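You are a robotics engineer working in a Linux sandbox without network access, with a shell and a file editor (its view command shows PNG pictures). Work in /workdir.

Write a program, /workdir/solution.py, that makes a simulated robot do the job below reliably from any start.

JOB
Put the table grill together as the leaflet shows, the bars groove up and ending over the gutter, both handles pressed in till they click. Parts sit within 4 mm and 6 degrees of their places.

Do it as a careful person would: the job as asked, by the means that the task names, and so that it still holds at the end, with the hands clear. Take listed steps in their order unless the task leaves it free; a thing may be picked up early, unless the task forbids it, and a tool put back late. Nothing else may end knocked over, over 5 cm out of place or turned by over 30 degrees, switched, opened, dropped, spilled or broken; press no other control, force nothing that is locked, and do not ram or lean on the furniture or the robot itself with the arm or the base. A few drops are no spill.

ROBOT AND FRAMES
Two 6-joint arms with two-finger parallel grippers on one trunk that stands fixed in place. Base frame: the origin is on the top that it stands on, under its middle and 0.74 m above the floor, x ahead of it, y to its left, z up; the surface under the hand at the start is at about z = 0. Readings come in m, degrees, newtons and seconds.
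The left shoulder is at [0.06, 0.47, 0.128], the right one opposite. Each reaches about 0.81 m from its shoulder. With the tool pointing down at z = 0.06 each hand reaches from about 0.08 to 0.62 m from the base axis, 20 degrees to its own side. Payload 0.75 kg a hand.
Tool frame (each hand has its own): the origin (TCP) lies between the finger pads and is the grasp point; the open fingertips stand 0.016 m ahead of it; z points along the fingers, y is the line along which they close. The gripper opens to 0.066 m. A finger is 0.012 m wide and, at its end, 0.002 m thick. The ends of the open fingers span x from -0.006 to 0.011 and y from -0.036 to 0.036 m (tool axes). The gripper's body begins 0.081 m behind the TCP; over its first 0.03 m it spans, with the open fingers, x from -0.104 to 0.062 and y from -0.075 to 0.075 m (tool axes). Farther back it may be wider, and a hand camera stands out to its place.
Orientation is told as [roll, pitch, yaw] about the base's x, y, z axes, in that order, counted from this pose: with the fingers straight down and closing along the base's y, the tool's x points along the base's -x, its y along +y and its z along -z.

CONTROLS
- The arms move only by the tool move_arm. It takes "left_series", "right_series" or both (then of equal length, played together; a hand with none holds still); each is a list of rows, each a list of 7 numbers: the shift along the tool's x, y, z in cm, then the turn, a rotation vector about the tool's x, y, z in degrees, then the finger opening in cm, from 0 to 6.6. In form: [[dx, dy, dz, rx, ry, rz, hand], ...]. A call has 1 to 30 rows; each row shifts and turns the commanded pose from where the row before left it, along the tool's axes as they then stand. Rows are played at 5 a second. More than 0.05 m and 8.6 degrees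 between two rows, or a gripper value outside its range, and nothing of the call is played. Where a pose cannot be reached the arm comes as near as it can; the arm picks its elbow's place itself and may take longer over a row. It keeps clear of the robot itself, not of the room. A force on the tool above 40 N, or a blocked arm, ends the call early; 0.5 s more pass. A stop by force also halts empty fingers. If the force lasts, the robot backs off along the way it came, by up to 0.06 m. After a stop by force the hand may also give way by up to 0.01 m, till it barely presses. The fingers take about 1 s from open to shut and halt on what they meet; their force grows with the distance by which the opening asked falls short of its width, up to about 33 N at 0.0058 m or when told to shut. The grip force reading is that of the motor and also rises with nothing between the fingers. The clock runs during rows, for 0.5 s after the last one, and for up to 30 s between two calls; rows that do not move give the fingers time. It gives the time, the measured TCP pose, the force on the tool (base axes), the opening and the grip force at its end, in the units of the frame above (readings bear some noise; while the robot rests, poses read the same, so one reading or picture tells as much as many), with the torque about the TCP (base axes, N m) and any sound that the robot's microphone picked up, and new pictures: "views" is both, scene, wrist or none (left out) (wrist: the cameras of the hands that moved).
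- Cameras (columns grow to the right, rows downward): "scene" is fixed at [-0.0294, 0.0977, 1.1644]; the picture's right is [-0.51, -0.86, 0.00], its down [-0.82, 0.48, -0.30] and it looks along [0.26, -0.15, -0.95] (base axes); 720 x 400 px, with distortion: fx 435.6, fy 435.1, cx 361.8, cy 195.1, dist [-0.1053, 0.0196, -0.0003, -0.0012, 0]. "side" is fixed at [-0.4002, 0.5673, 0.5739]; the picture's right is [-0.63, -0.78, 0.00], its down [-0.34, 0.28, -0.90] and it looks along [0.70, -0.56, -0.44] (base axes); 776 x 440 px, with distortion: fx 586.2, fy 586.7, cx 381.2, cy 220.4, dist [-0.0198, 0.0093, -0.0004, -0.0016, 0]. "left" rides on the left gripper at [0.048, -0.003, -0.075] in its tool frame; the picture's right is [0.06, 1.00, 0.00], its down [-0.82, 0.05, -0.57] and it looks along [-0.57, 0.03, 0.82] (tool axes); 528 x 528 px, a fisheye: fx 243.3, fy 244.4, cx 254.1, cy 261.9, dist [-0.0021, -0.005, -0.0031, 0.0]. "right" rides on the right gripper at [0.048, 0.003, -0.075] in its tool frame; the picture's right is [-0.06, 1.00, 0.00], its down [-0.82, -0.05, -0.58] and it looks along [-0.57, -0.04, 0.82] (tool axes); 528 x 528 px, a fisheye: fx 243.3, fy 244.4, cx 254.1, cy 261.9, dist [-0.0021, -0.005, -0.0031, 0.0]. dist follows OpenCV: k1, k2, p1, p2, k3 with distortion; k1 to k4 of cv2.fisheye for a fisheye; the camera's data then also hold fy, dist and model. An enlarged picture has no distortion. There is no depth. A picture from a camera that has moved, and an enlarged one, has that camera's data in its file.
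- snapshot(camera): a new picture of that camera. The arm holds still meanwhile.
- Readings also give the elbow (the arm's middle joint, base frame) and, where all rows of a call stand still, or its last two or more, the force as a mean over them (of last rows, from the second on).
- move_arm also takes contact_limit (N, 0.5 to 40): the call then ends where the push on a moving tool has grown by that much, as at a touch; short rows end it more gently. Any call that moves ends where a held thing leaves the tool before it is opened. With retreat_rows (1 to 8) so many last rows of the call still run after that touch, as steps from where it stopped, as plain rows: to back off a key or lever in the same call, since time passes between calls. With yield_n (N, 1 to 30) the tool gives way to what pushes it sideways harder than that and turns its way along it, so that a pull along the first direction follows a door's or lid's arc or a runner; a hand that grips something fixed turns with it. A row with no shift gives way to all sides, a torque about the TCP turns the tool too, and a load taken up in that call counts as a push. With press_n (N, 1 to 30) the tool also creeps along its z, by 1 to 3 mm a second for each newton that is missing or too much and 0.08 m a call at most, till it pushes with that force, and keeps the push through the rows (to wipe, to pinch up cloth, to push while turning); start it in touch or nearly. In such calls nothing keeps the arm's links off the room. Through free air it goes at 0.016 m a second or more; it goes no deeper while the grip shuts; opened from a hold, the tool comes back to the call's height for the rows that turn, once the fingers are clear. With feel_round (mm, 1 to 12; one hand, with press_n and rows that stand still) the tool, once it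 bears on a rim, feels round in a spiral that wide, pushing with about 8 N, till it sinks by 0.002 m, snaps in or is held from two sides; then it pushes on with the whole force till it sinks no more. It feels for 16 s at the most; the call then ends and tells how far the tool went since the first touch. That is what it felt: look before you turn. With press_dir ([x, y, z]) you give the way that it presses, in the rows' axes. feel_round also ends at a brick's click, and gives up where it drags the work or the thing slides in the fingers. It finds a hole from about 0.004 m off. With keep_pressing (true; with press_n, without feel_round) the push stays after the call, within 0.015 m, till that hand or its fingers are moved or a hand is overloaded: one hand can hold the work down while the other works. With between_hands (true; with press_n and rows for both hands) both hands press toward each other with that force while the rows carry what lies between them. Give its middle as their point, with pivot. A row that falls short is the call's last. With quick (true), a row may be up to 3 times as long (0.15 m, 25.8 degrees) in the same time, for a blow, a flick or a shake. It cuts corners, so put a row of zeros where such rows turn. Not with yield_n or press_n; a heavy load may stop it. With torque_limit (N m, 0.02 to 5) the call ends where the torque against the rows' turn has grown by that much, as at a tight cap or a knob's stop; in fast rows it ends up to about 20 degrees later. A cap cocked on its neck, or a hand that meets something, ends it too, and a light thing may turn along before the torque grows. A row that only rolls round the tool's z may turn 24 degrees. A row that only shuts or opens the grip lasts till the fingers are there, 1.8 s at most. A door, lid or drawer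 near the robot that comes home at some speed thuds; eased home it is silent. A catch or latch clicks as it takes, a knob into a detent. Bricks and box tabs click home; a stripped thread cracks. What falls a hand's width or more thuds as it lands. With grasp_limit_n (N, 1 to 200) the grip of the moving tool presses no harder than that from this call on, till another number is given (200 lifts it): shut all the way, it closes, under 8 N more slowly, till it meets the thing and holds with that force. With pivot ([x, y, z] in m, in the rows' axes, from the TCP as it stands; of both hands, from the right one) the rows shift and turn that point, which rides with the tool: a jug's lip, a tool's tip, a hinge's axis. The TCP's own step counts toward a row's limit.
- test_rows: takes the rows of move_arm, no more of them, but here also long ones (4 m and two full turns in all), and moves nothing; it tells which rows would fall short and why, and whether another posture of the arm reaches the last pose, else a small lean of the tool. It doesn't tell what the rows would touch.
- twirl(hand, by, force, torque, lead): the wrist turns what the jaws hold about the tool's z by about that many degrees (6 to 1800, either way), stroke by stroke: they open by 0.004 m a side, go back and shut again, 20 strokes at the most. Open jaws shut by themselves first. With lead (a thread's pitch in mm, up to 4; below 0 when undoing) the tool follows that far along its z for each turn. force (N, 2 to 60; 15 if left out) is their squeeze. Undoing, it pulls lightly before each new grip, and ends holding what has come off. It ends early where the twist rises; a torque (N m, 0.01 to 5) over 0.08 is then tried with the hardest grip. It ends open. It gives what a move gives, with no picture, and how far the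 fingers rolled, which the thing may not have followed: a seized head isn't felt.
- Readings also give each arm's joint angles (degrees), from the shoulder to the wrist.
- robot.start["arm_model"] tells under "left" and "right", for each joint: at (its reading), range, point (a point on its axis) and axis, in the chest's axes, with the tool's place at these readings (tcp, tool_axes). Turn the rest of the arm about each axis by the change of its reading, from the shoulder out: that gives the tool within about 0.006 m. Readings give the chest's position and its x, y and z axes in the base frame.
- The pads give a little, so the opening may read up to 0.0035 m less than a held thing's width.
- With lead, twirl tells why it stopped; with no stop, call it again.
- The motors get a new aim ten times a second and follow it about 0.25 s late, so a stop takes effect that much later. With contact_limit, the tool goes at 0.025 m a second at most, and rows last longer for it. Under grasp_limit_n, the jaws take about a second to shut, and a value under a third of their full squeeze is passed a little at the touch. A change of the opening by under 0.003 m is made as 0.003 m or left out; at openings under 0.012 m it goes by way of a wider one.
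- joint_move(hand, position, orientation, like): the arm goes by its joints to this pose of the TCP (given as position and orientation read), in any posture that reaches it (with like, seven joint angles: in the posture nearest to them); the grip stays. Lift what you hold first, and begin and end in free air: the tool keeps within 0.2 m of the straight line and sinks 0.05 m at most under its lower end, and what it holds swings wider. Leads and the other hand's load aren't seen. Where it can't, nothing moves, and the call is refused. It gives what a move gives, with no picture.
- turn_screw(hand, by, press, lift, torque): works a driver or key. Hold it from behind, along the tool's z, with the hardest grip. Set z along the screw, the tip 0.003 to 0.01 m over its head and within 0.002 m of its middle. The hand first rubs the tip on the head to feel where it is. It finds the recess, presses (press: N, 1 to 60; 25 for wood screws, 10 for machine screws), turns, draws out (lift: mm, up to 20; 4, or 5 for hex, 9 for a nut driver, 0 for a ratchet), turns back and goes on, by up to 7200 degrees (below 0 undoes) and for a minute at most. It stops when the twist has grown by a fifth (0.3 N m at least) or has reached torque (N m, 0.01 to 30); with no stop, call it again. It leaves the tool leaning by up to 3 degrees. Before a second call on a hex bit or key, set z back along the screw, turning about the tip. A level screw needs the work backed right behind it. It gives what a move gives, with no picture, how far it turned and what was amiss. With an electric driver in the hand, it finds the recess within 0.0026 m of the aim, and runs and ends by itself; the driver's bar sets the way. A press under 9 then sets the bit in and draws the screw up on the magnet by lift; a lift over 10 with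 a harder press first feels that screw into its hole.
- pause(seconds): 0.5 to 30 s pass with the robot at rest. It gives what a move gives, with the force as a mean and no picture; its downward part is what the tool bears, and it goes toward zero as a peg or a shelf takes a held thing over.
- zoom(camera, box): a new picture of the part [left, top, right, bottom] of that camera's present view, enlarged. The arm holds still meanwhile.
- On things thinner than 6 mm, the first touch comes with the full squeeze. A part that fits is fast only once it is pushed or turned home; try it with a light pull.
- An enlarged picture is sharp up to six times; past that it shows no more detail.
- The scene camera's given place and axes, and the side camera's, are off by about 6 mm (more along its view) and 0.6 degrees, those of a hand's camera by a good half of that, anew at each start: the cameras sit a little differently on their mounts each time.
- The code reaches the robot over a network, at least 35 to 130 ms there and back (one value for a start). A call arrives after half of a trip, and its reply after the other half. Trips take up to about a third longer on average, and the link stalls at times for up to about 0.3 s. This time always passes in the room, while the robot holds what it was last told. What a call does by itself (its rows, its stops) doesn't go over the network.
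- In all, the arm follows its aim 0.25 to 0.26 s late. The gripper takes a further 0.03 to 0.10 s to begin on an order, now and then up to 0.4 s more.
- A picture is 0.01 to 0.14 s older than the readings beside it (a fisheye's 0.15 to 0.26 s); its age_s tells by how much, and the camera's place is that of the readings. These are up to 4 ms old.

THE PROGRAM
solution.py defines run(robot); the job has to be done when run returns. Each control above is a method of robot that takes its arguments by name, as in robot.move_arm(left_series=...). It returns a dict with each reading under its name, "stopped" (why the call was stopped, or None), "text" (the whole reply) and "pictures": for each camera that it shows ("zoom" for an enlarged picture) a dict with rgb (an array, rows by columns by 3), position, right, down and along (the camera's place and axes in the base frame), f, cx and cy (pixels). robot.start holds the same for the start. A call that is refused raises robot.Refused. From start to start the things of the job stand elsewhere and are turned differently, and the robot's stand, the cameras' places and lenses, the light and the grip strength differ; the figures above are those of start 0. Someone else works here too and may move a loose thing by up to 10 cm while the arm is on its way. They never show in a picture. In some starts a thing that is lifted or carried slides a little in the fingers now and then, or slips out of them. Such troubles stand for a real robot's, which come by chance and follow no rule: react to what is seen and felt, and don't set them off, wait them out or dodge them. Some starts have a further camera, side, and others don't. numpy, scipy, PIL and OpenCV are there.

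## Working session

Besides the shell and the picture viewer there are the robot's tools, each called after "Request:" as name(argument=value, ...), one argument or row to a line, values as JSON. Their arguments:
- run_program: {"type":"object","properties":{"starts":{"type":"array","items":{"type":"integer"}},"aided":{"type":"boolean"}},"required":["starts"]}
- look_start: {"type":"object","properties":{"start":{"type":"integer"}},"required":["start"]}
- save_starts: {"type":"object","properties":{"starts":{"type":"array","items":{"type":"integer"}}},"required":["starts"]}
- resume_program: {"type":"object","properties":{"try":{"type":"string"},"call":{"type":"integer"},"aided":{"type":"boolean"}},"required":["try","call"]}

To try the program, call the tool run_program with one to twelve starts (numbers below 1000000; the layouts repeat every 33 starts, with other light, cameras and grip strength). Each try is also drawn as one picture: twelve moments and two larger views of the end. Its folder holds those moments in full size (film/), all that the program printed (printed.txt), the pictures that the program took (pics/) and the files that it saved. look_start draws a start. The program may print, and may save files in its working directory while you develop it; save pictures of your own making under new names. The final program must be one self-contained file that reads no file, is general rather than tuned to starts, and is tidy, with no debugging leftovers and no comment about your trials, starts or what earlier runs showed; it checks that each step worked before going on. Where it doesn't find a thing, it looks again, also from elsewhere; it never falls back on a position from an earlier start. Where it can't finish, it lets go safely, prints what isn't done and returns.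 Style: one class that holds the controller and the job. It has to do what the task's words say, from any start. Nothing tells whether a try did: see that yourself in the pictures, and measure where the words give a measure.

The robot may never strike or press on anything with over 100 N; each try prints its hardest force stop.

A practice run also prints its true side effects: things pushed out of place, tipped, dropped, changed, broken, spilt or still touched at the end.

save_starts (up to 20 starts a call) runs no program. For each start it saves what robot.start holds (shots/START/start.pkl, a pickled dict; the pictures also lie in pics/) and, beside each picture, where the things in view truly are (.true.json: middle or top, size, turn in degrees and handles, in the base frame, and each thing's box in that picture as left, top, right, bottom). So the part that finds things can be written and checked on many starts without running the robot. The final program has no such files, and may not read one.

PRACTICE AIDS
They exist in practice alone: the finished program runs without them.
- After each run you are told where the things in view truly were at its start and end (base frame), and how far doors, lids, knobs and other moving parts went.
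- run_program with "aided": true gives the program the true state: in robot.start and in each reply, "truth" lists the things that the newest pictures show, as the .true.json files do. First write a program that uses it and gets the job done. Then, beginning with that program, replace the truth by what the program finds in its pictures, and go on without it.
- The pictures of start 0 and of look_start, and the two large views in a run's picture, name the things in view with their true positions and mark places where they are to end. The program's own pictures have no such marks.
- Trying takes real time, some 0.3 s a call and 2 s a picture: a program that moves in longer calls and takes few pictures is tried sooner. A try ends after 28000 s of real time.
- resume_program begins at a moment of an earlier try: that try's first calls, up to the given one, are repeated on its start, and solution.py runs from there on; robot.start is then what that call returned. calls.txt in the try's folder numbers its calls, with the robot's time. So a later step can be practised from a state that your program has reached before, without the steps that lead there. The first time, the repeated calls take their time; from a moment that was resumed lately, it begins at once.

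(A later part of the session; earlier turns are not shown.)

```bash
cd /workdir; python3 tools/track.py 041_start66 041_start70 041_start100 041_start101 041_start104 041_start105 041_start106 041_start107 041_start108 041_start111 041_start117 2>&1 | tail -40; cat runs/041_start102/printed.txt | head -40; wc -l runs/041_start102/dev.txt
```

```text
041_start66 15 bar2(-0,2,0) gutter0(-2,0,0)
041_start70 15 cup0(-2,-1,0)
041_start100 15 
041_start101 15 bar0(1,3,0) bar1(1,3,0) bar2(1,2,0) bar5(1,2,0) pan0(2,-2,0)
041_start104 15 bar5(-1,3,0) brick0(-2,1,0)
041_start105 15 bar1(1,2,0) brick0(2,1,0) pan0(-1,2,0)
041_start106 15 bar5(0,2,0)
041_start107 15 bar0(-0,2,0) brick1(2,-0,0)
041_start108 15 
041_start111 15 brick1(-2,-1,0)
041_start117 15 
['brick 1', 'brick 2', 'ember pan', 'grease cup', 'gutter', 'upper rail', 'lower rail', 'bar 1', 'bar 2', 'bar 3', 'bar 4', 'bar 5', 'bar 6', 'handle 1', 'handle 2']
710 runs/041_start102/dev.txt
```

```bash
cd /workdir; cat src/c_arm.py src/e_steps.py
```

```text
# ---------------------------------------------------------------- the arms

DOWN_AXES = np.diag([-1.0, 1.0, -1.0])
JOINTS = [0, 1, 3, 4, 5, 6]
ELBOW_SET_OFF = np.arctan2(0.05955, 0.3)


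def about(axis, angles):
    """Rotation matrices about the x (0), y (1) or z (2) axis."""
    angles = np.asarray(angles)
    R = np.zeros(angles.shape + (3, 3))
    i, j = (axis + 1) % 3, (axis + 2) % 3
    R[..., axis, axis] = 1
    R[..., i, i] = R[..., j, j] = np.cos(angles)
    R[..., j, i] = np.sin(angles)
    R[..., i, j] = -R[..., j, i]
    return R


def read_pose(reply, hand):
    axes = Rotation.from_euler("xyz", reply[hand + "_orientation"], degrees=True).as_matrix() @ DOWN_AXES
    return pose(reply[hand + "_position"], axes)


def rows_through(poses, opening):
    """The rows that lead through tool poses; a step too long for one row is split."""
    rows = []
    for A, B in zip(poses, poses[1:]):
        twist = twist_between(A, B)
        count = int(max(norm(twist[:3]) / 0.049, norm(twist[3:]) / (8.4 * DEG))) + 1
        for k in range(count):
            axes = nudged(A, twist * k / count)[:3, :3]
            rows.append([*(twist[:3] @ axes * 100 / count), *(twist[3:] @ axes / DEG / count), 100 * opening])
    return np.round(rows, 5).tolist()


def separation(A, B, radius):
    """How far apart poses are; a turn counts as the way of a point at this radius."""
    change = (A - B)[..., :3, :]
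    return np.maximum(norm(change[..., 3], axis=-1), radius * norm(change[..., :3], axis=(-2, -1)) / np.sqrt(2))


def arm_geometry(start, hand):
    model = start["arm_model"][hand]
    points = np.array(model["point"])
    signs = np.where(np.isin(JOINTS, (0, 4, 6)), np.sign(model["axis"][0][2]), 1)
    limits = np.sort(np.array(model["range"])[JOINTS] * signs[:, None] * DEG, axis=1) + [5 * DEG, -5 * DEG]
    limits[2], limits[4, 0] = ELBOW_SET_OFF + np.array([16, 140]) * DEG, 10 * DEG
    return Record(shoulder=points[1] + start["chest position"], upper=norm(points[3] - points[1]),
                  fore=norm(points[5] - points[3]), tool=norm(model["tcp"] - points[5]), limits=limits,
                  signs=signs)


def forward(arm, q):
    """Tool poses at joint angles q, with each joint's axis and a point on it."""
    waist = about(2, q[..., 0])
    fore = waist @ about(1, q[..., 1] + q[..., 2])
    roll = fore @ about(2, q[..., 3])
    tool = roll @ about(1, q[..., 4]) @ about(2, q[..., 5])
    elbow = arm.shoulder + arm.upper * (waist @ about(1, q[..., 1] + ELBOW_SET_OFF))[..., 2]
    wrist = elbow + arm.fore * fore[..., 2]
    T = pose(wrist + arm.tool * tool[..., 2], tool)
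    shoulder = np.broadcast_to(arm.shoulder, elbow.shape)
    axes = np.stack([waist[..., 2], waist[..., 1], waist[..., 1], fore[..., 2], roll[..., 1], tool[..., 2]], -2)
    return T, axes, np.stack([shoulder, shoulder, elbow, wrist, wrist, wrist], -2)


def inverse(arm, T):
    """Joint angles, elbow up and wrist bent forward, for tool poses; and the angle left to the nearest limit."""
    wrist = T[..., :3, 3] - arm.tool * T[..., :3, 2] - arm.shoulder
    reach = norm(wrist, axis=-1)
    bend = (reach ** 2 - arm.upper ** 2 - arm.fore ** 2) / (2 * arm.upper * arm.fore)
    elbow = np.arccos(np.clip(bend, -1, 1))
    lean = np.arctan2(norm(wrist[..., :2], axis=-1), wrist[..., 2])
    lean = lean - np.arctan2(arm.fore * np.sin(elbow), arm.upper + arm.fore * np.cos(elbow))
    waist = np.arctan2(wrist[..., 1], wrist[..., 0])
    R = np.swapaxes(about(2, waist) @ about(1, lean + elbow), -1, -2) @ T[..., :3, :3]
    q = np.stack([waist, lean - ELBOW_SET_OFF, elbow + ELBOW_SET_OFF, np.arctan2(R[..., 1, 2], R[..., 0, 2]),
                  np.arccos(np.clip(R[..., 2, 2], -1, 1)), np.arctan2(R[..., 2, 1], -R[..., 2, 0])], -1)
    slack = np.minimum(q - arm.limits[:, 0], arm.limits[:, 1] - q).min(-1)
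    return q, np.minimum(slack, (norm(wrist[..., :2], axis=-1) - 0.1) * 4)


def finger_shape():
    """The finger on the tool's +y side, with its tip's inner face at y = 0."""
    def section(half_width, y, z):
        return box((-half_width, half_width), y, (z,))
    solids = [np.vstack([section(6, (0, 1.5), 16), section(22, (0, 25), -39)]), box((-20, 20), (0, 40), (-78, -39))]
    solids += [prism(circle((s * 15.5, -48), 11.5, 8), 1, (0, 25)) for s in SIDES]
    return make_shape(solids)


def finger_spheres():
    spheres = [(x, 15.5, z, 11.5) for x in (-15.5, 0, 15.5) for z in (-48, -64)]
    for u in np.linspace(0, 1, 12):
        for x in np.linspace(-1, 1, 3 if u < 0.4 else 5) * (6 + 16 * u):
            spheres += [(x, 1.5 + 23.5 * u, 16 - 55 * u, u), (x, 3 * u, 16 - 55 * u, 0)]
    return np.array(spheres) * MM


FINGER, FINGER_SPHERES = finger_shape(), finger_spheres()
PALM = make_shape([box((-32, 32), (-77, 77), (-105, -73)), box((32, 66), (-30, 30), (-105, -68)),
                   box((-115, -32), (-30, 30), (-145, -90)), box((-35, 35), (-35, 35), (-235, -105))], step=100)
PALM_SPHERES = np.array([(x, y, -90, 19) for x in (-13, 13) for y in range(-60, 61, 20)]
                        + [(47, -14, -87, 21), (47, 14, -87, 21), (-50, 0, -115, 29), (-88, 0, -118, 33)]
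                        + [(0, 0, z, 39) for z in (-130, -165, -200)]) * MM
LINK = make_shape([box((-40, 40), (-40, 40), (-40, 345))], step=400)
MAST = make_shape([prism(circle((0, 0), 57, 8), 2, (0, 80)), prism(circle((0, 0), 38, 8), 2, (80, 130)),
                   np.vstack([prism(circle((x, 0), 28, 8), 2, (z,)) for x, z in ((0, 130), (-140, 620))])], step=600)
FOOT = make_shape([prism(circle((0, 0), 100, 8), 2, (0, 80)), prism(circle((0, 0), 65, 8), 2, (80, 170))], step=600)


def carried(T, spheres):
    """Spheres (x, y, z, radius) at each of the poses T."""
    centres = spheres[:, :3] @ np.swapaxes(T[..., :3, :3], -1, -2) + T[..., None, :3, 3]
    return np.concatenate([centres, np.broadcast_to(spheres[:, 3:], centres.shape[:-1] + (1,))], -1)


def gripper_spheres(T, gap):
    """The spheres of grippers at the poses T, each with its own gap."""
    spheres = carried(T, np.vstack([FINGER_SPHERES, FINGER_SPHERES * [1, -1, 1, 1], PALM_SPHERES]))
    side = np.repeat([0.5, -0.5, 0], [len(FINGER_SPHERES), len(FINGER_SPHERES), len(PALM_SPHERES)])
    spheres[..., :3] += (np.asarray(gap)[..., None] * side)[..., None] * T[..., None, :3, 1]
    return spheres


def shape_spheres(shape, T):
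    """Points on the edges of a shape at the poses T, as spheres without size."""
    return carried(T, np.insert(shape.mid[::len(shape.mid) // 80 + 1], 3, 0, axis=1))


def height_of(spheres):
    return (spheres[..., 2] - spheres[..., 3]).min(-1)


def gripper_solids(T, gap):
    return [(FINGER, T @ spin(z=z) @ pose([0, gap / 2, 0])) for z in (0, 180)] + [(PALM, T)]


def link_solids(arm, q):
    _, axes, points = forward(arm, q)
    links = []
    for start, end in ((points[1], points[2]), (points[2], points[3])):
        along = (end - start) / norm(end - start)
        links.append((LINK, pose(start, np.column_stack([np.cross(axes[1], along), axes[1], along]))))
    return links


def forearm_spheres(arm, q):
    points = forward(arm, q)[2]
    centres = points[..., 2:3, :] + np.linspace(0, 0.85, 7)[:, None] * (points[..., 3:4, :] - points[..., 2:3, :])
    return np.concatenate([centres, np.full(centres.shape[:-1] + (1,), 0.035)], -1)


def clearances(spheres, solids, horizon=0.04):
    """The distance of each set of spheres from each of the (shape, pose) pairs, told up to a horizon."""
    centres, radii = spheres[..., :3], spheres[..., 3]
    rooms = np.full(radii.shape[:-1] + (len(solids),), horizon)
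    low, high = (f(centres.reshape(-1, 3), axis=0) + s * (horizon + 0.04) for f, s in ((np.min, -1), (np.max, 1)))
    for k, (shape, T) in enumerate(solids):
        corners = apply(T, shape.corners)
        if (corners.max(0) < low).any() or (corners.min(0) > high).any():
            continue
        local = (centres - T[:3, 3]) @ T[:3, :3]
        near = np.maximum(shape.low - local, local - shape.high).max(-1) - radii < horizon
        if near.any():
            room = np.full(radii.shape, horizon)
            room[near] = -depth_inside(shape, local[near]) - radii[near]
            rooms[..., k] = np.minimum(room.min(-1), horizon)
    return rooms


def clearance(spheres, solids, horizon=0.04):
    return clearances(spheres, solids, horizon).min(-1, initial=horizon)
# ---------------------------------------------------------------- the leaflet's steps, and ways to hold the parts

def make_step(name, kind, place, slope=0.0, cant=0.0, mouth=8.0, yaw=0.0):
    """A part's seat in the firebox. It is let go canted about its lower edge; its guides begin `mouth` higher."""
    seat = pose(np.array(place) * MM) @ spin(x=slope) @ spin(z=yaw)
    edge = pose([0, -np.sign(cant) * SHAPES[kind].high[1], 0])
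    return Record(name=name, kind=kind, seat=seat, loose=seat @ edge @ spin(x=cant) @ inv(edge), mouth=mouth * MM,
                  lead=np.sign(cant) * np.array([0, 2.5 * MM, 0]),
                  care={"handle": 3, "bar": 2}.get(kind, 1), hover=max(125 - place[2], mouth + 25) * MM)


STEPS = ([make_step(f"brick {n}", "brick", (0, s * 35.5, 32), cant=s * 9, mouth=6) for n, s in enumerate(SIDES, 1)]
         + [make_step("ember pan", "pan", (0, 0, 52), mouth=49),
            make_step("grease cup", "cup", (96, -104, 22.8), mouth=6),
            make_step("gutter", "gutter", (0, -99.5, 65.7)),
            make_step("upper rail", "rail", (0, 55, 83), mouth=18),
            make_step("lower rail", "rail", (0, -55, 78), mouth=18)]
         + [make_step(f"bar {n}", "bar", (x, -7, 99), slope=2.6, yaw=90) for n, x in enumerate(NOTCHES, 1)]
         + [make_step(f"handle {n}", "handle", (s * 134, 0, 130.8), mouth=20.5, yaw=90)
            for n, s in enumerate(SIDES, 1)])

# The parts that bar the way to a part once they are in.
COVERS = {"brick": ("pan",), "pan": ("rail",), "cup": ("gutter",), "gutter": ("bar",), "rail": ("bar",)}
# Pinches across a part's length: y and z of the fingertips, the hand's roll about x, the width (mm), and a cost.
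PINCHES = {
    "brick": [(0, 7, 0, 50, 0), (0, 9, 10, 50, 5), (0, 9, -10, 50, 5), (0, 12.5, 12, 50, 12), (0, 12.5, -12, 50, 12)]
             + [(s * 10, 10, -s * 90, 20, 1) for s in SIDES],
    "pan": [(s * 44.6, 5.5, 0, 1.8, 0) for s in SIDES],
    "cup": [(0, 14, 0, 36, 0), (0, 22, 0, 36, 1), (0, 20, 180, 36, 1)],
    "gutter": [(0, 5, 0, 26.6, 0), (0, 13, 180, 26.6, 0)] + [(s * 12.55, 5.5, 0, 1.5, 0.2) for s in SIDES]
              + [(-s * 4, 9, -s * 90, 18, 1) for s in SIDES],
    "rail": [(0, 9, 0, 4, 0), (0, 21, 180, 4, 0), (0, 19, 0, 4, 8)] + [(-s * 2, 15, -s * 90, 30, 0) for s in SIDES],
    "bar": [(0, 3.5, 0, 24, 0), (0, 7.5, 0, 24, 2.5), (0, 21, 180, 24, 0.5)]
           + [(-s * 7.1, 8.2, -s * 44, 21.5, 4) for s in SIDES],
    "handle": [(6 * np.sin(r * DEG), -6 * np.cos(r * DEG), r, 18.4, (r / 90) ** 2 / 2) for r in range(-135, 136, 15)],
}
# Pinches across a handle's peg: the place along it (mm), and a cost.
PEG_PINCHES = ((-25, 4), (-52, 6))
# Places along the part (mm), and the distance from its middle that costs one point.
SLIDES = {"brick": ((0, 10, 20), 10), "pan": ((0, 25, 50), 25), "cup": ((0,), 1), "gutter": ((0, 25, 50), 35),
          "rail": ((0, 38, 76), 45), "bar": ((0, 20, 40, 60), 35), "handle": ((0, 12, 28), 20)}


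@functools.cache
def symmetries(kind):
    """Changes of a part's pose that leave it looking the same."""
    turns = [spin(z=z) for z in range(0, 360, 15 if kind == "cup" else 180)]
    if kind == "brick":
        turns += [pose([0, 0, 20 * MM]) @ spin(x=180) @ T for T in turns]
    return np.array(turns)


@functools.cache
def grasps_of(kind):
    """Tool poses in the part's frame at which a hand can close on it; those that a symmetry links form a family."""
    slides, scale = SLIDES[kind]
    slides = sorted({s * x for x in slides for s in SIDES})
    tilts = range(-40, 41, 20) if kind == "handle" else range(-60, 61, 5 if kind == "cup" else 10)
    pinches = [(pose(np.array([x, y, z]) * MM) @ spin(x=roll + 180), width,
                cost + (x / scale) ** 2 * (8 if kind == "rail" and roll % 180 else 1))
               for (y, z, roll, width, cost), x in itertools.product(PINCHES[kind], slides)]
    if kind == "handle":
        pinches += [(pose(np.array([28, 0, z]) * MM) @ spin(y=90) @ spin(x=roll) @ pose([0, 0, 5 * MM]), 6, cost)
                    for z, cost in PEG_PINCHES for roll in (60, 75, 90, 105, 120, -60, -75, -90, -105, -120)]
    rows = []
    for (T, width, cost), tilt, flip in itertools.product(pinches, tilts, (0, 180)):
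        back = 6 * abs(np.sin(tilt * DEG)) + 8 * np.cos(tilt * DEG)
        T = T @ pose([0, 0, -back * MM]) @ spin(y=tilt) @ spin(z=flip) @ pose([0, 0, -8 * MM])
        rows.append((T, width * MM, cost + (tilt / 30) ** 2))
    T, width, cost = map(np.array, zip(*rows))
    part = [(SHAPES[kind], np.eye(4))]
    wide, shut = (clearance(gripper_spheres(T, gap), part, 0.005) for gap in (width + 0.01, width))
    fits = np.flatnonzero((wide > 2 * MM) & (shut > (-0.3 if kind == "handle" else -3) * MM))
    T = (symmetries(kind)[:, None] @ T[fits]).reshape(-1, 4, 4)
    _, first, number = np.unique(T.round(5).reshape(-1, 16) + 0.0, axis=0, return_index=True, return_inverse=True)
    family, source = number.reshape(-1, len(fits)).min(0)[first % len(fits)], fits[first % len(fits)]
    return Record(T=T[first], width=width[source], cost=cost[source], family=family)


def crowding(kind, T, width, options):
    """The cost of closing a second hand at each of the grasps `options` while one holds the part at T."""
    grasps = grasps_of(kind)
    spheres = gripper_spheres(grasps.T[options], grasps.width[options] + 0.012)
    room = clearance(spheres, gripper_solids(T, width + 0.012), 0.015)
    return np.where(room > 0.006, (0.015 - room) / 0.005, np.inf)


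def mismatch(kind, T, goal):
    """The distance and the angle by which a part lies off a goal, whichever way round."""
    angles = [norm(twist_between(T, G)[3:]) for G in goal @ symmetries(kind)]
    angle = np.arccos(min(T[:3, 2] @ goal[:3, 2], 1)) if kind == "cup" else min(angles)
    return norm(middle_of(kind, T) - middle_of(kind, goal)), angle


def rolled(kind, T, eye):
    """A part's pose, and its other rests about the same axis, which look much the same from a distant eye."""
    rolls = {"bar": (0, 41, -41, 90, -90), "gutter": (0, 90, -90), "rail": (0, 90, -90),
             "handle": (0, 45, -45, 66, -66, 85, -85, 108, -108)}.get(kind, ())
    mark = np.zeros(3) if kind == "handle" else middle_of(kind, np.eye(4))
    ray, poses = apply(T, mark) - eye, [T]
    for roll in rolls:
        R = level(T) @ rest_pose(kind, roll, 0)
        R = shifted(R, eye + ray * (apply(R, mark)[2] - eye[2]) / ray[2] - apply(R, mark))
        if np.dot(mismatch(kind, R, T), (200, 5)) > 1:
            poses.append(R)
    return poses
```

```bash
cd /workdir; cut -c1-200 runs/041_start102/dev.txt | head -120
```

```text
[0] take_stock 
[72]    fit <genexpr>/firebox n=1 sup 0.84/0.84 firm 0.82 cnt 322 d [-0.  -0.1  0.1] [-0. -0. -0.] truth-fit [-0.4 -0.   0.4]  others [0.84, 0.81, 0.81, 0.81, 0.81, 0.8]
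[72]  calibrate  [array([-0.1, -0.2, -0.1, -0.8, -0.6, -2.2]), array([-0.1,  0. , -0.2, -0.5,  0.5,  0.8])] t=176
[72] take_stock  bri:0.46 bar:0.35 n=20 saved t=176 real 287
[72] pick brick 1
[81]    fit refit/brick n=4 sup 0.53/0.53/0.53/0.54/0.50 firm 0.43 cnt 278 d [-1.   0.9 -1. ] [-0.3  0.3  0.3] truth-fit [ -63.8 -703.1   -8.9]  others [0.58, 0.57, 0.57, 0.57, 0.55, 0.55]
[81]  plan_pick brick brick 1 left cost 21.8 at [-8.6 -0.  -3.8] z [-0.2  0.   1. ]
[85]    fit reach_for/brick n=1 sup 0.49/0.49 firm 0.47 cnt 48 d [-2.2  0.3 -0.1] [ 0.2  0.1 -0.2] truth-fit [ -61.5 -703.4   -8.7]  others 
[88]  TROUBLE the fingers did not close on the brick as they should  ['close_on']
[88] brick 1: the fingers did not close on the brick as they should
[89] pick brick 1
[95]    fit refit/brick n=2 sup 0.60/0.51/0.67 firm 0.56 cnt 122 d [0.  0.  0.3] [0. 0. 0.] truth-fit [ -94.1 -704.   -14.2]  others [0.63, 0.6, 0.6, 0.6, 0.6, 0.6]
[95]  plan_pick brick brick 1 left cost 20.1 at [-10.  -0.  -3.] z [0. 0. 1.]
[97]    fit reach_for/brick n=1 sup 0.22/0.23 firm 0.16 cnt 49 d [-1.1 -0.5  0.4] [0.5 0.1 0.3] truth-fit [ -93.  -703.5  -14.6]  others 
[97]  TROUBLE the brick has gone  ['reach_for']
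[97] brick 1: the brick has gone
[97] take_stock 
[145]    fit <genexpr>/firebox n=1 sup 0.81/0.80 firm 0.79 cnt 302 d [0.  0.1 0.1] [ 0. -0.  0.] truth-fit [-0.7  0.9  0.4]  others [0.81, 0.77, 0.77, 0.76, 0.76, 0.76]
[145]  calibrate  [array([-0.1, -0.2, -0.1, -0.8, -0.6, -2.2]), array([-0.1,  0.4, -0.1, -0.4,  0.4,  0.7])] t=340
[145] take_stock  han:0.54 han:0.53 bri:0.57! bri:0.43 bar:0.30 n=20 saved t=340 real 486
[145] pick brick 1
[154]    fit refit/brick n=2 sup 0.82/0.81/0.80 firm 0.41 cnt 135 d [0.3 0.6 0.1] [-0.1 -0.2 -0. ] truth-fit [-107.6 -715.2   -0.3]  others [0.82, 0.81, 0.8, 0.8, 0.79, 0.78]
[154]  TROUBLE the brick is not where it was seen  ['inspect']
[154] brick 1: the brick is not where it was seen
[154] take_stock 
[199]    fit <genexpr>/firebox n=1 sup 0.75/0.75 firm 0.73 cnt 304 d [0.  0.  0.1] [ 0. -0.  0.] truth-fit [-0.6  0.6  0.5]  others [0.81, 0.8, 0.76, 0.75, 0.75, 0.73]
[199]  calibrate  [array([-0. , -0.1, -0.1, -0.8, -0.6, -2.1]), array([-0.1,  0.4, -0.1, -0.4,  0.4,  0.7])] t=463
[199]  seek 
[199]   strays 5s [('1.48', array([ 317.2, -265.8,   12. ])), ('1.18', array([383.5, 541.8,  48.3])), ('1.08', array([400. , 553.9,  20.8])), ('1.02', array([405.1, -27.1,  58.5]))] truth [(array([ 29
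[203]     fit refit/brick n=2 sup 0.82/0.80/0.81 firm 0.79 cnt 147 d [ 0.   0.1 -0. ] [0.1 0.  0. ] truth-fit [0.8 1.6 1.4]  others [0.82, 0.82, 0.65, 0.63, 0.53, 0.43]
[203] take_stock  han:0.53 bar:0.34 bri:0.43 bri:1.48! n=20 saved t=474 real 659
[203] pick brick 1
[208]    fit refit/brick n=2 sup 0.85/0.85/0.82 firm 0.81 cnt 147 d [-0.  0. -0.] [ 0. -0. -0.] truth-fit [1.1 1.4 1.3]  others [0.85, 0.85, 0.65, 0.54, 0.37, 0.32]
[208]  plan_pick brick brick 1 right cost 24.9 at [ 0.  -2.8 24.8] z [ 0.   0.2 -1. ]
[211]    fit reach_for/brick n=1 sup 0.93/0.91 firm 0.86 cnt 50 d [-0.1 -0.4 -0.2] [-0.5 -0.3  0.1] truth-fit [1.2 1.7 1.5]  others 
[216]  close_on right brick gap 51.7
[217] put_down right brick 1
[217]  plan_pick brick brick 1 right cost 19.1 at [ 1.4  0.  23.8] z [-0.2 -0.  -1. ]
[217]  plan_pick brick brick 1 right cost 18.4 at [ 1.4  0.  23.8] z [-0.2 -0.  -1. ]
[222]  sink right -0.3
[225] pick brick 1
[229]    fit refit/brick n=2 sup 0.88/0.82/0.91 firm 0.85 cnt 140 d [-1.4  0.5 -1.2] [-0.  -0.2  0.5] truth-fit [1.  2.5 1.2]  others [0.88, 0.88, 0.87, 0.87, 0.57, 0.55]
[229]  plan_pick brick brick 1 right cost 18.4 at [ 1.4  0.  23.8] z [-0.2 -0.  -1. ]
[232]    fit reach_for/brick n=1 sup 0.94/0.92 firm 0.87 cnt 50 d [0.1 0.1 0.2] [-0.2  0.1 -0. ] truth-fit [0.9 2.3 1. ]  others 
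[236]  close_on right brick gap 49.6
[237] put_down right brick 1
[237]  plan_pick brick brick 1 right cost 18.1 at [ 0.  0. 23.] z [ 0. -0. -1.]
[242]  sink right -1.4
[245] pick brick 1
[249]    fit refit/brick n=2 sup 0.88/0.94/0.80 firm 0.85 cnt 136 d [0.5 0.2 2.9] [ 0.  -0.7 -0. ] truth-fit [0.7 3.2 1.2]  others [0.88, 0.88, 0.88, 0.88, 0.63, 0.57]
[249]  plan_pick brick brick 1 right cost 18.2 at [ 0.  0. 23.] z [ 0. -0. -1.]
[252]    fit reach_for/brick n=1 sup 0.95/0.92 firm 0.89 cnt 50 d [-0.1 -0.2  0. ] [0.1 0.2 0.1] truth-fit [0.7 3.4 1.1]  others 
[255]  close_on right brick gap 49.6
[256] put_down right brick 1
[256]  plan_pick brick brick 1 right cost 18.9 at [ 2.7  0.  24.1] z [-0.3 -0.  -0.9]
[261]  sink right -0.8
[264] pick brick 1
[268]    fit refit/brick n=2 sup 0.82/0.79/0.83 firm 0.80 cnt 144 d [  2.3   0.5 -12.4] [ 4.6 28.2  0.7] truth-fit [ 0.   0.5 -0.2]  others [0.82, 0.82, 0.81, 0.81, 0.81, 0.74]
[268]  plan_pick brick brick 1 right cost 18.7 at [ 1.4 -0.  -3.8] z [-0.2  0.   1. ]
[271]    fit reach_for/brick n=1 sup 0.82/0.81 firm 0.76 cnt 50 d [-0.4 -0.6 -1.4] [ 0.6  0.5 -0.3] truth-fit [0.5 0.9 1.1]  others 
[274]  close_on right brick gap 49.6
[275] put_down right brick 1
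[275]  plan_pick brick brick 1 right cost 18.5 at [ 0. -0. -3.] z [0. 0. 1.]
[275]  plan_pick brick brick 1 right cost 18.5 at [ 1.4 -0.  -3.8] z [-0.2  0.   1. ]
[275]  plan_pick brick brick 1 right cost 20.6 at [10. -0. -3.] z [0. 0. 1.]
[280]  sink right -0.5
[283] pick brick 1
[287]    fit refit/brick n=2 sup 0.86/0.92/0.76 firm 0.85 cnt 143 d [ 0.7 -1.1  3.1] [ 0.   0.  -0.2] truth-fit [0.9 0.4 0.9]  others [0.86, 0.86, 0.86, 0.52, 0.52, 0.45]
[287]  plan_pick brick brick 1 right cost 18.8 at [-2.7 -0.  -4.1] z [0.3 0.  0.9]
[290]    fit reach_for/brick n=1 sup 0.92/0.89 firm 0.86 cnt 48 d [-0.1 -0.5 -0.5] [-0.2 -0.2 -0.1] truth-fit [1.  0.9 1.4]  others 
[292]  close_on right brick gap 49.6
[293] put_down right brick 1
[293]  plan_pick brick brick 1 right cost 18.7 at [ 1.4 -0.  -3.8] z [-0.2  0.   1. ]
[293]  plan_pick brick brick 1 right cost 18.5 at [-1.4 -0.  -3.8] z [0.2 0.  1. ]
[293]  plan_pick brick brick 1 right cost 18.7 at [-1.4 -0.  -3.8] z [0.2 0.  1. ]
[293]  plan_pick brick brick 1 right cost 19.0 at [-2.7 -0.  -4.1] z [0.3 0.  0.9]
[298]  sink right -0.9
[301] pick brick 1
[307]    fit refit/brick n=2 sup 0.82/0.80/0.81 firm 0.78 cnt 140 d [ 1.5 -4.4 -6.5] [ 1.3 -0.5 -0.1] truth-fit [ 0.8 -0.2  1.5]  others [0.82, 0.82, 0.82, 0.64, 0.62, 0.59]
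[307]  plan_pick brick brick 1 right cost 18.5 at [ 0. -0. -3.] z [0. 0. 1.]
[311]    fit reach_for/brick n=1 sup 0.89/0.87 firm 0.78 cnt 50 d [-0.2  0.1  0.1] [-1.  -0.5 -0.5] truth-fit [ 0.9 -0.1  1.4]  others 
[314]  close_on right brick gap 49.6
[315] TROUBLE the brick does not get to its seat  ['build_in']
[315] brick 1: the brick does not get to its seat
[315] put_down right brick 1
[315]  plan_pick brick brick 1 right cost 19.2 at [ 1.4 -0.  -3.8] z [-0.2  0.   1. ]
[320]  sink right -0.6
[323] pick brick 1
[327]    fit refit/brick n=2 sup 0.88/0.82/0.89 firm 0.80 cnt 127 d [ 0.2  0.3 -6.3] [ 0.5 -0.  -0.1] truth-fit [ 1.1 -0.   1.3]  others [0.88, 0.88, 0.88, 0.88, 0.86, 0.52]
[327]  plan_pick brick brick 1 right cost 19.1 at [ 0. -0. -3.] z [0. 0. 1.]
[331]    fit reach_for/brick n=1 sup 0.91/0.88 firm 0.78 cnt 50 d [ 0.   0.2 -0.1] [-0.8 -0.3 -0.1] truth-fit [ 1.1 -0.1  1.3]  others 
[335]  close_on right brick gap 49.6
[336] put_down right brick 1
[336]  plan_pick brick brick 1 right cost 18.6 at [-1.4 -0.  -3.8] z [0.2 0.  1. ]
[336]  plan_pick brick brick 1 right cost 19.2 at [-1.4 -0.  -3.8] z [0.2 0.  1. ]
[341]  sink right 0.3
[344] pick brick 1
[348]    fit refit/brick n=2 sup 0.86/0.84/0.85 firm 0.79 cnt 155 d [ 0.  0. -0.] [ 0. -0.  0.] truth-fit [0.5 0.7 1.6]  others [0.86, 0.86, 0.86, 0.86, 0.75, 0.6]
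[348]  plan_pick brick brick 1 left cost 19.8 at [12.7 -0.  -4.1] z [-0.3  0.   0.9]
[354]    fit refit/brick n=2 sup 0.84/0.83/0.81 firm 0.81 cnt 137 d [-0.4 -0.   2.4] [-0.2  1.  -0.4] truth-fit [1.  0.8 1.6]  others [0.84, 0.84, 0.83, 0.83, 0.73, 0.63]
[354]  plan_pick brick brick 1 left cost 20.9 at [ 2.7 -0.  -4.1] z [-0.3  0.   0.9]
[357]    fit reach_for/brick n=1 sup 0.94/0.91 firm 0.88 cnt 48 d [ 0.1 -0.  -0.1] [ 0.   0.1 -0.1] truth-fit [0.9 0.8 1.7]  others 
[359]  close_on left brick gap 49.6
[360] put_down left brick 1
[360]  plan_pick brick brick 1 left cost 18.8 at [ 2.7 -0.  -4.1] z [-0.3  0.   0.9]
[360]  plan_pick brick brick 1 left cost 18.4 at [ 0. -0. -3.] z [0. 0. 1.]
[365]  sink left -0.3
[368] pick brick 1
[372]    fit refit/brick n=2 sup 0.87/0.81/0.89 firm 0.83 cnt 145 d [ 5.8  2.1 -5.8] [0.8 0.4 0.3] truth-fit [-0.8 -0.1  0.8]  others [0.87, 0.86, 0.86, 0.64, 0.63, 0.63]
[372]  plan_pick brick brick 1 left cost 19.4 at [-4.  -0.  -3.9] z [0.5 0.  0.9]
[375]    fit reach_for/brick n=1 sup 0.82/0.80 firm 0.51 cnt 50 d [ 0.4  0.1 -1. ] [-0.  -0.7  0.1] truth-fit [-1.3 -0.3  1.8]  others 
[378]  close_on left brick gap 49.6
[379] put_down left brick 1
[379]  plan_pick brick brick 1 left cost 18.7 at [ 0. -0. -3.] z [0. 0. 1.]
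[379]  plan_pick brick brick 1 left cost 19.3 at [-2.7 -0.  -4.1] z [0.3 0.  0.9]
[379]  plan_pick brick brick 1 left cost 19.0 at [-2.7 -0.  -4.1] z [0.3 0.  0.9]
[379]  plan_pick brick brick 1 left cost 19.4 at [-4.  -0.  -3.9] z [0.5 0.  0.9]
[379]  plan_pick brick brick 1 left cost 19.3 at [ 0. -0. -3.] z [0. 0. 1.]
[385]  sink left -0.3
[388] pick brick 1
```

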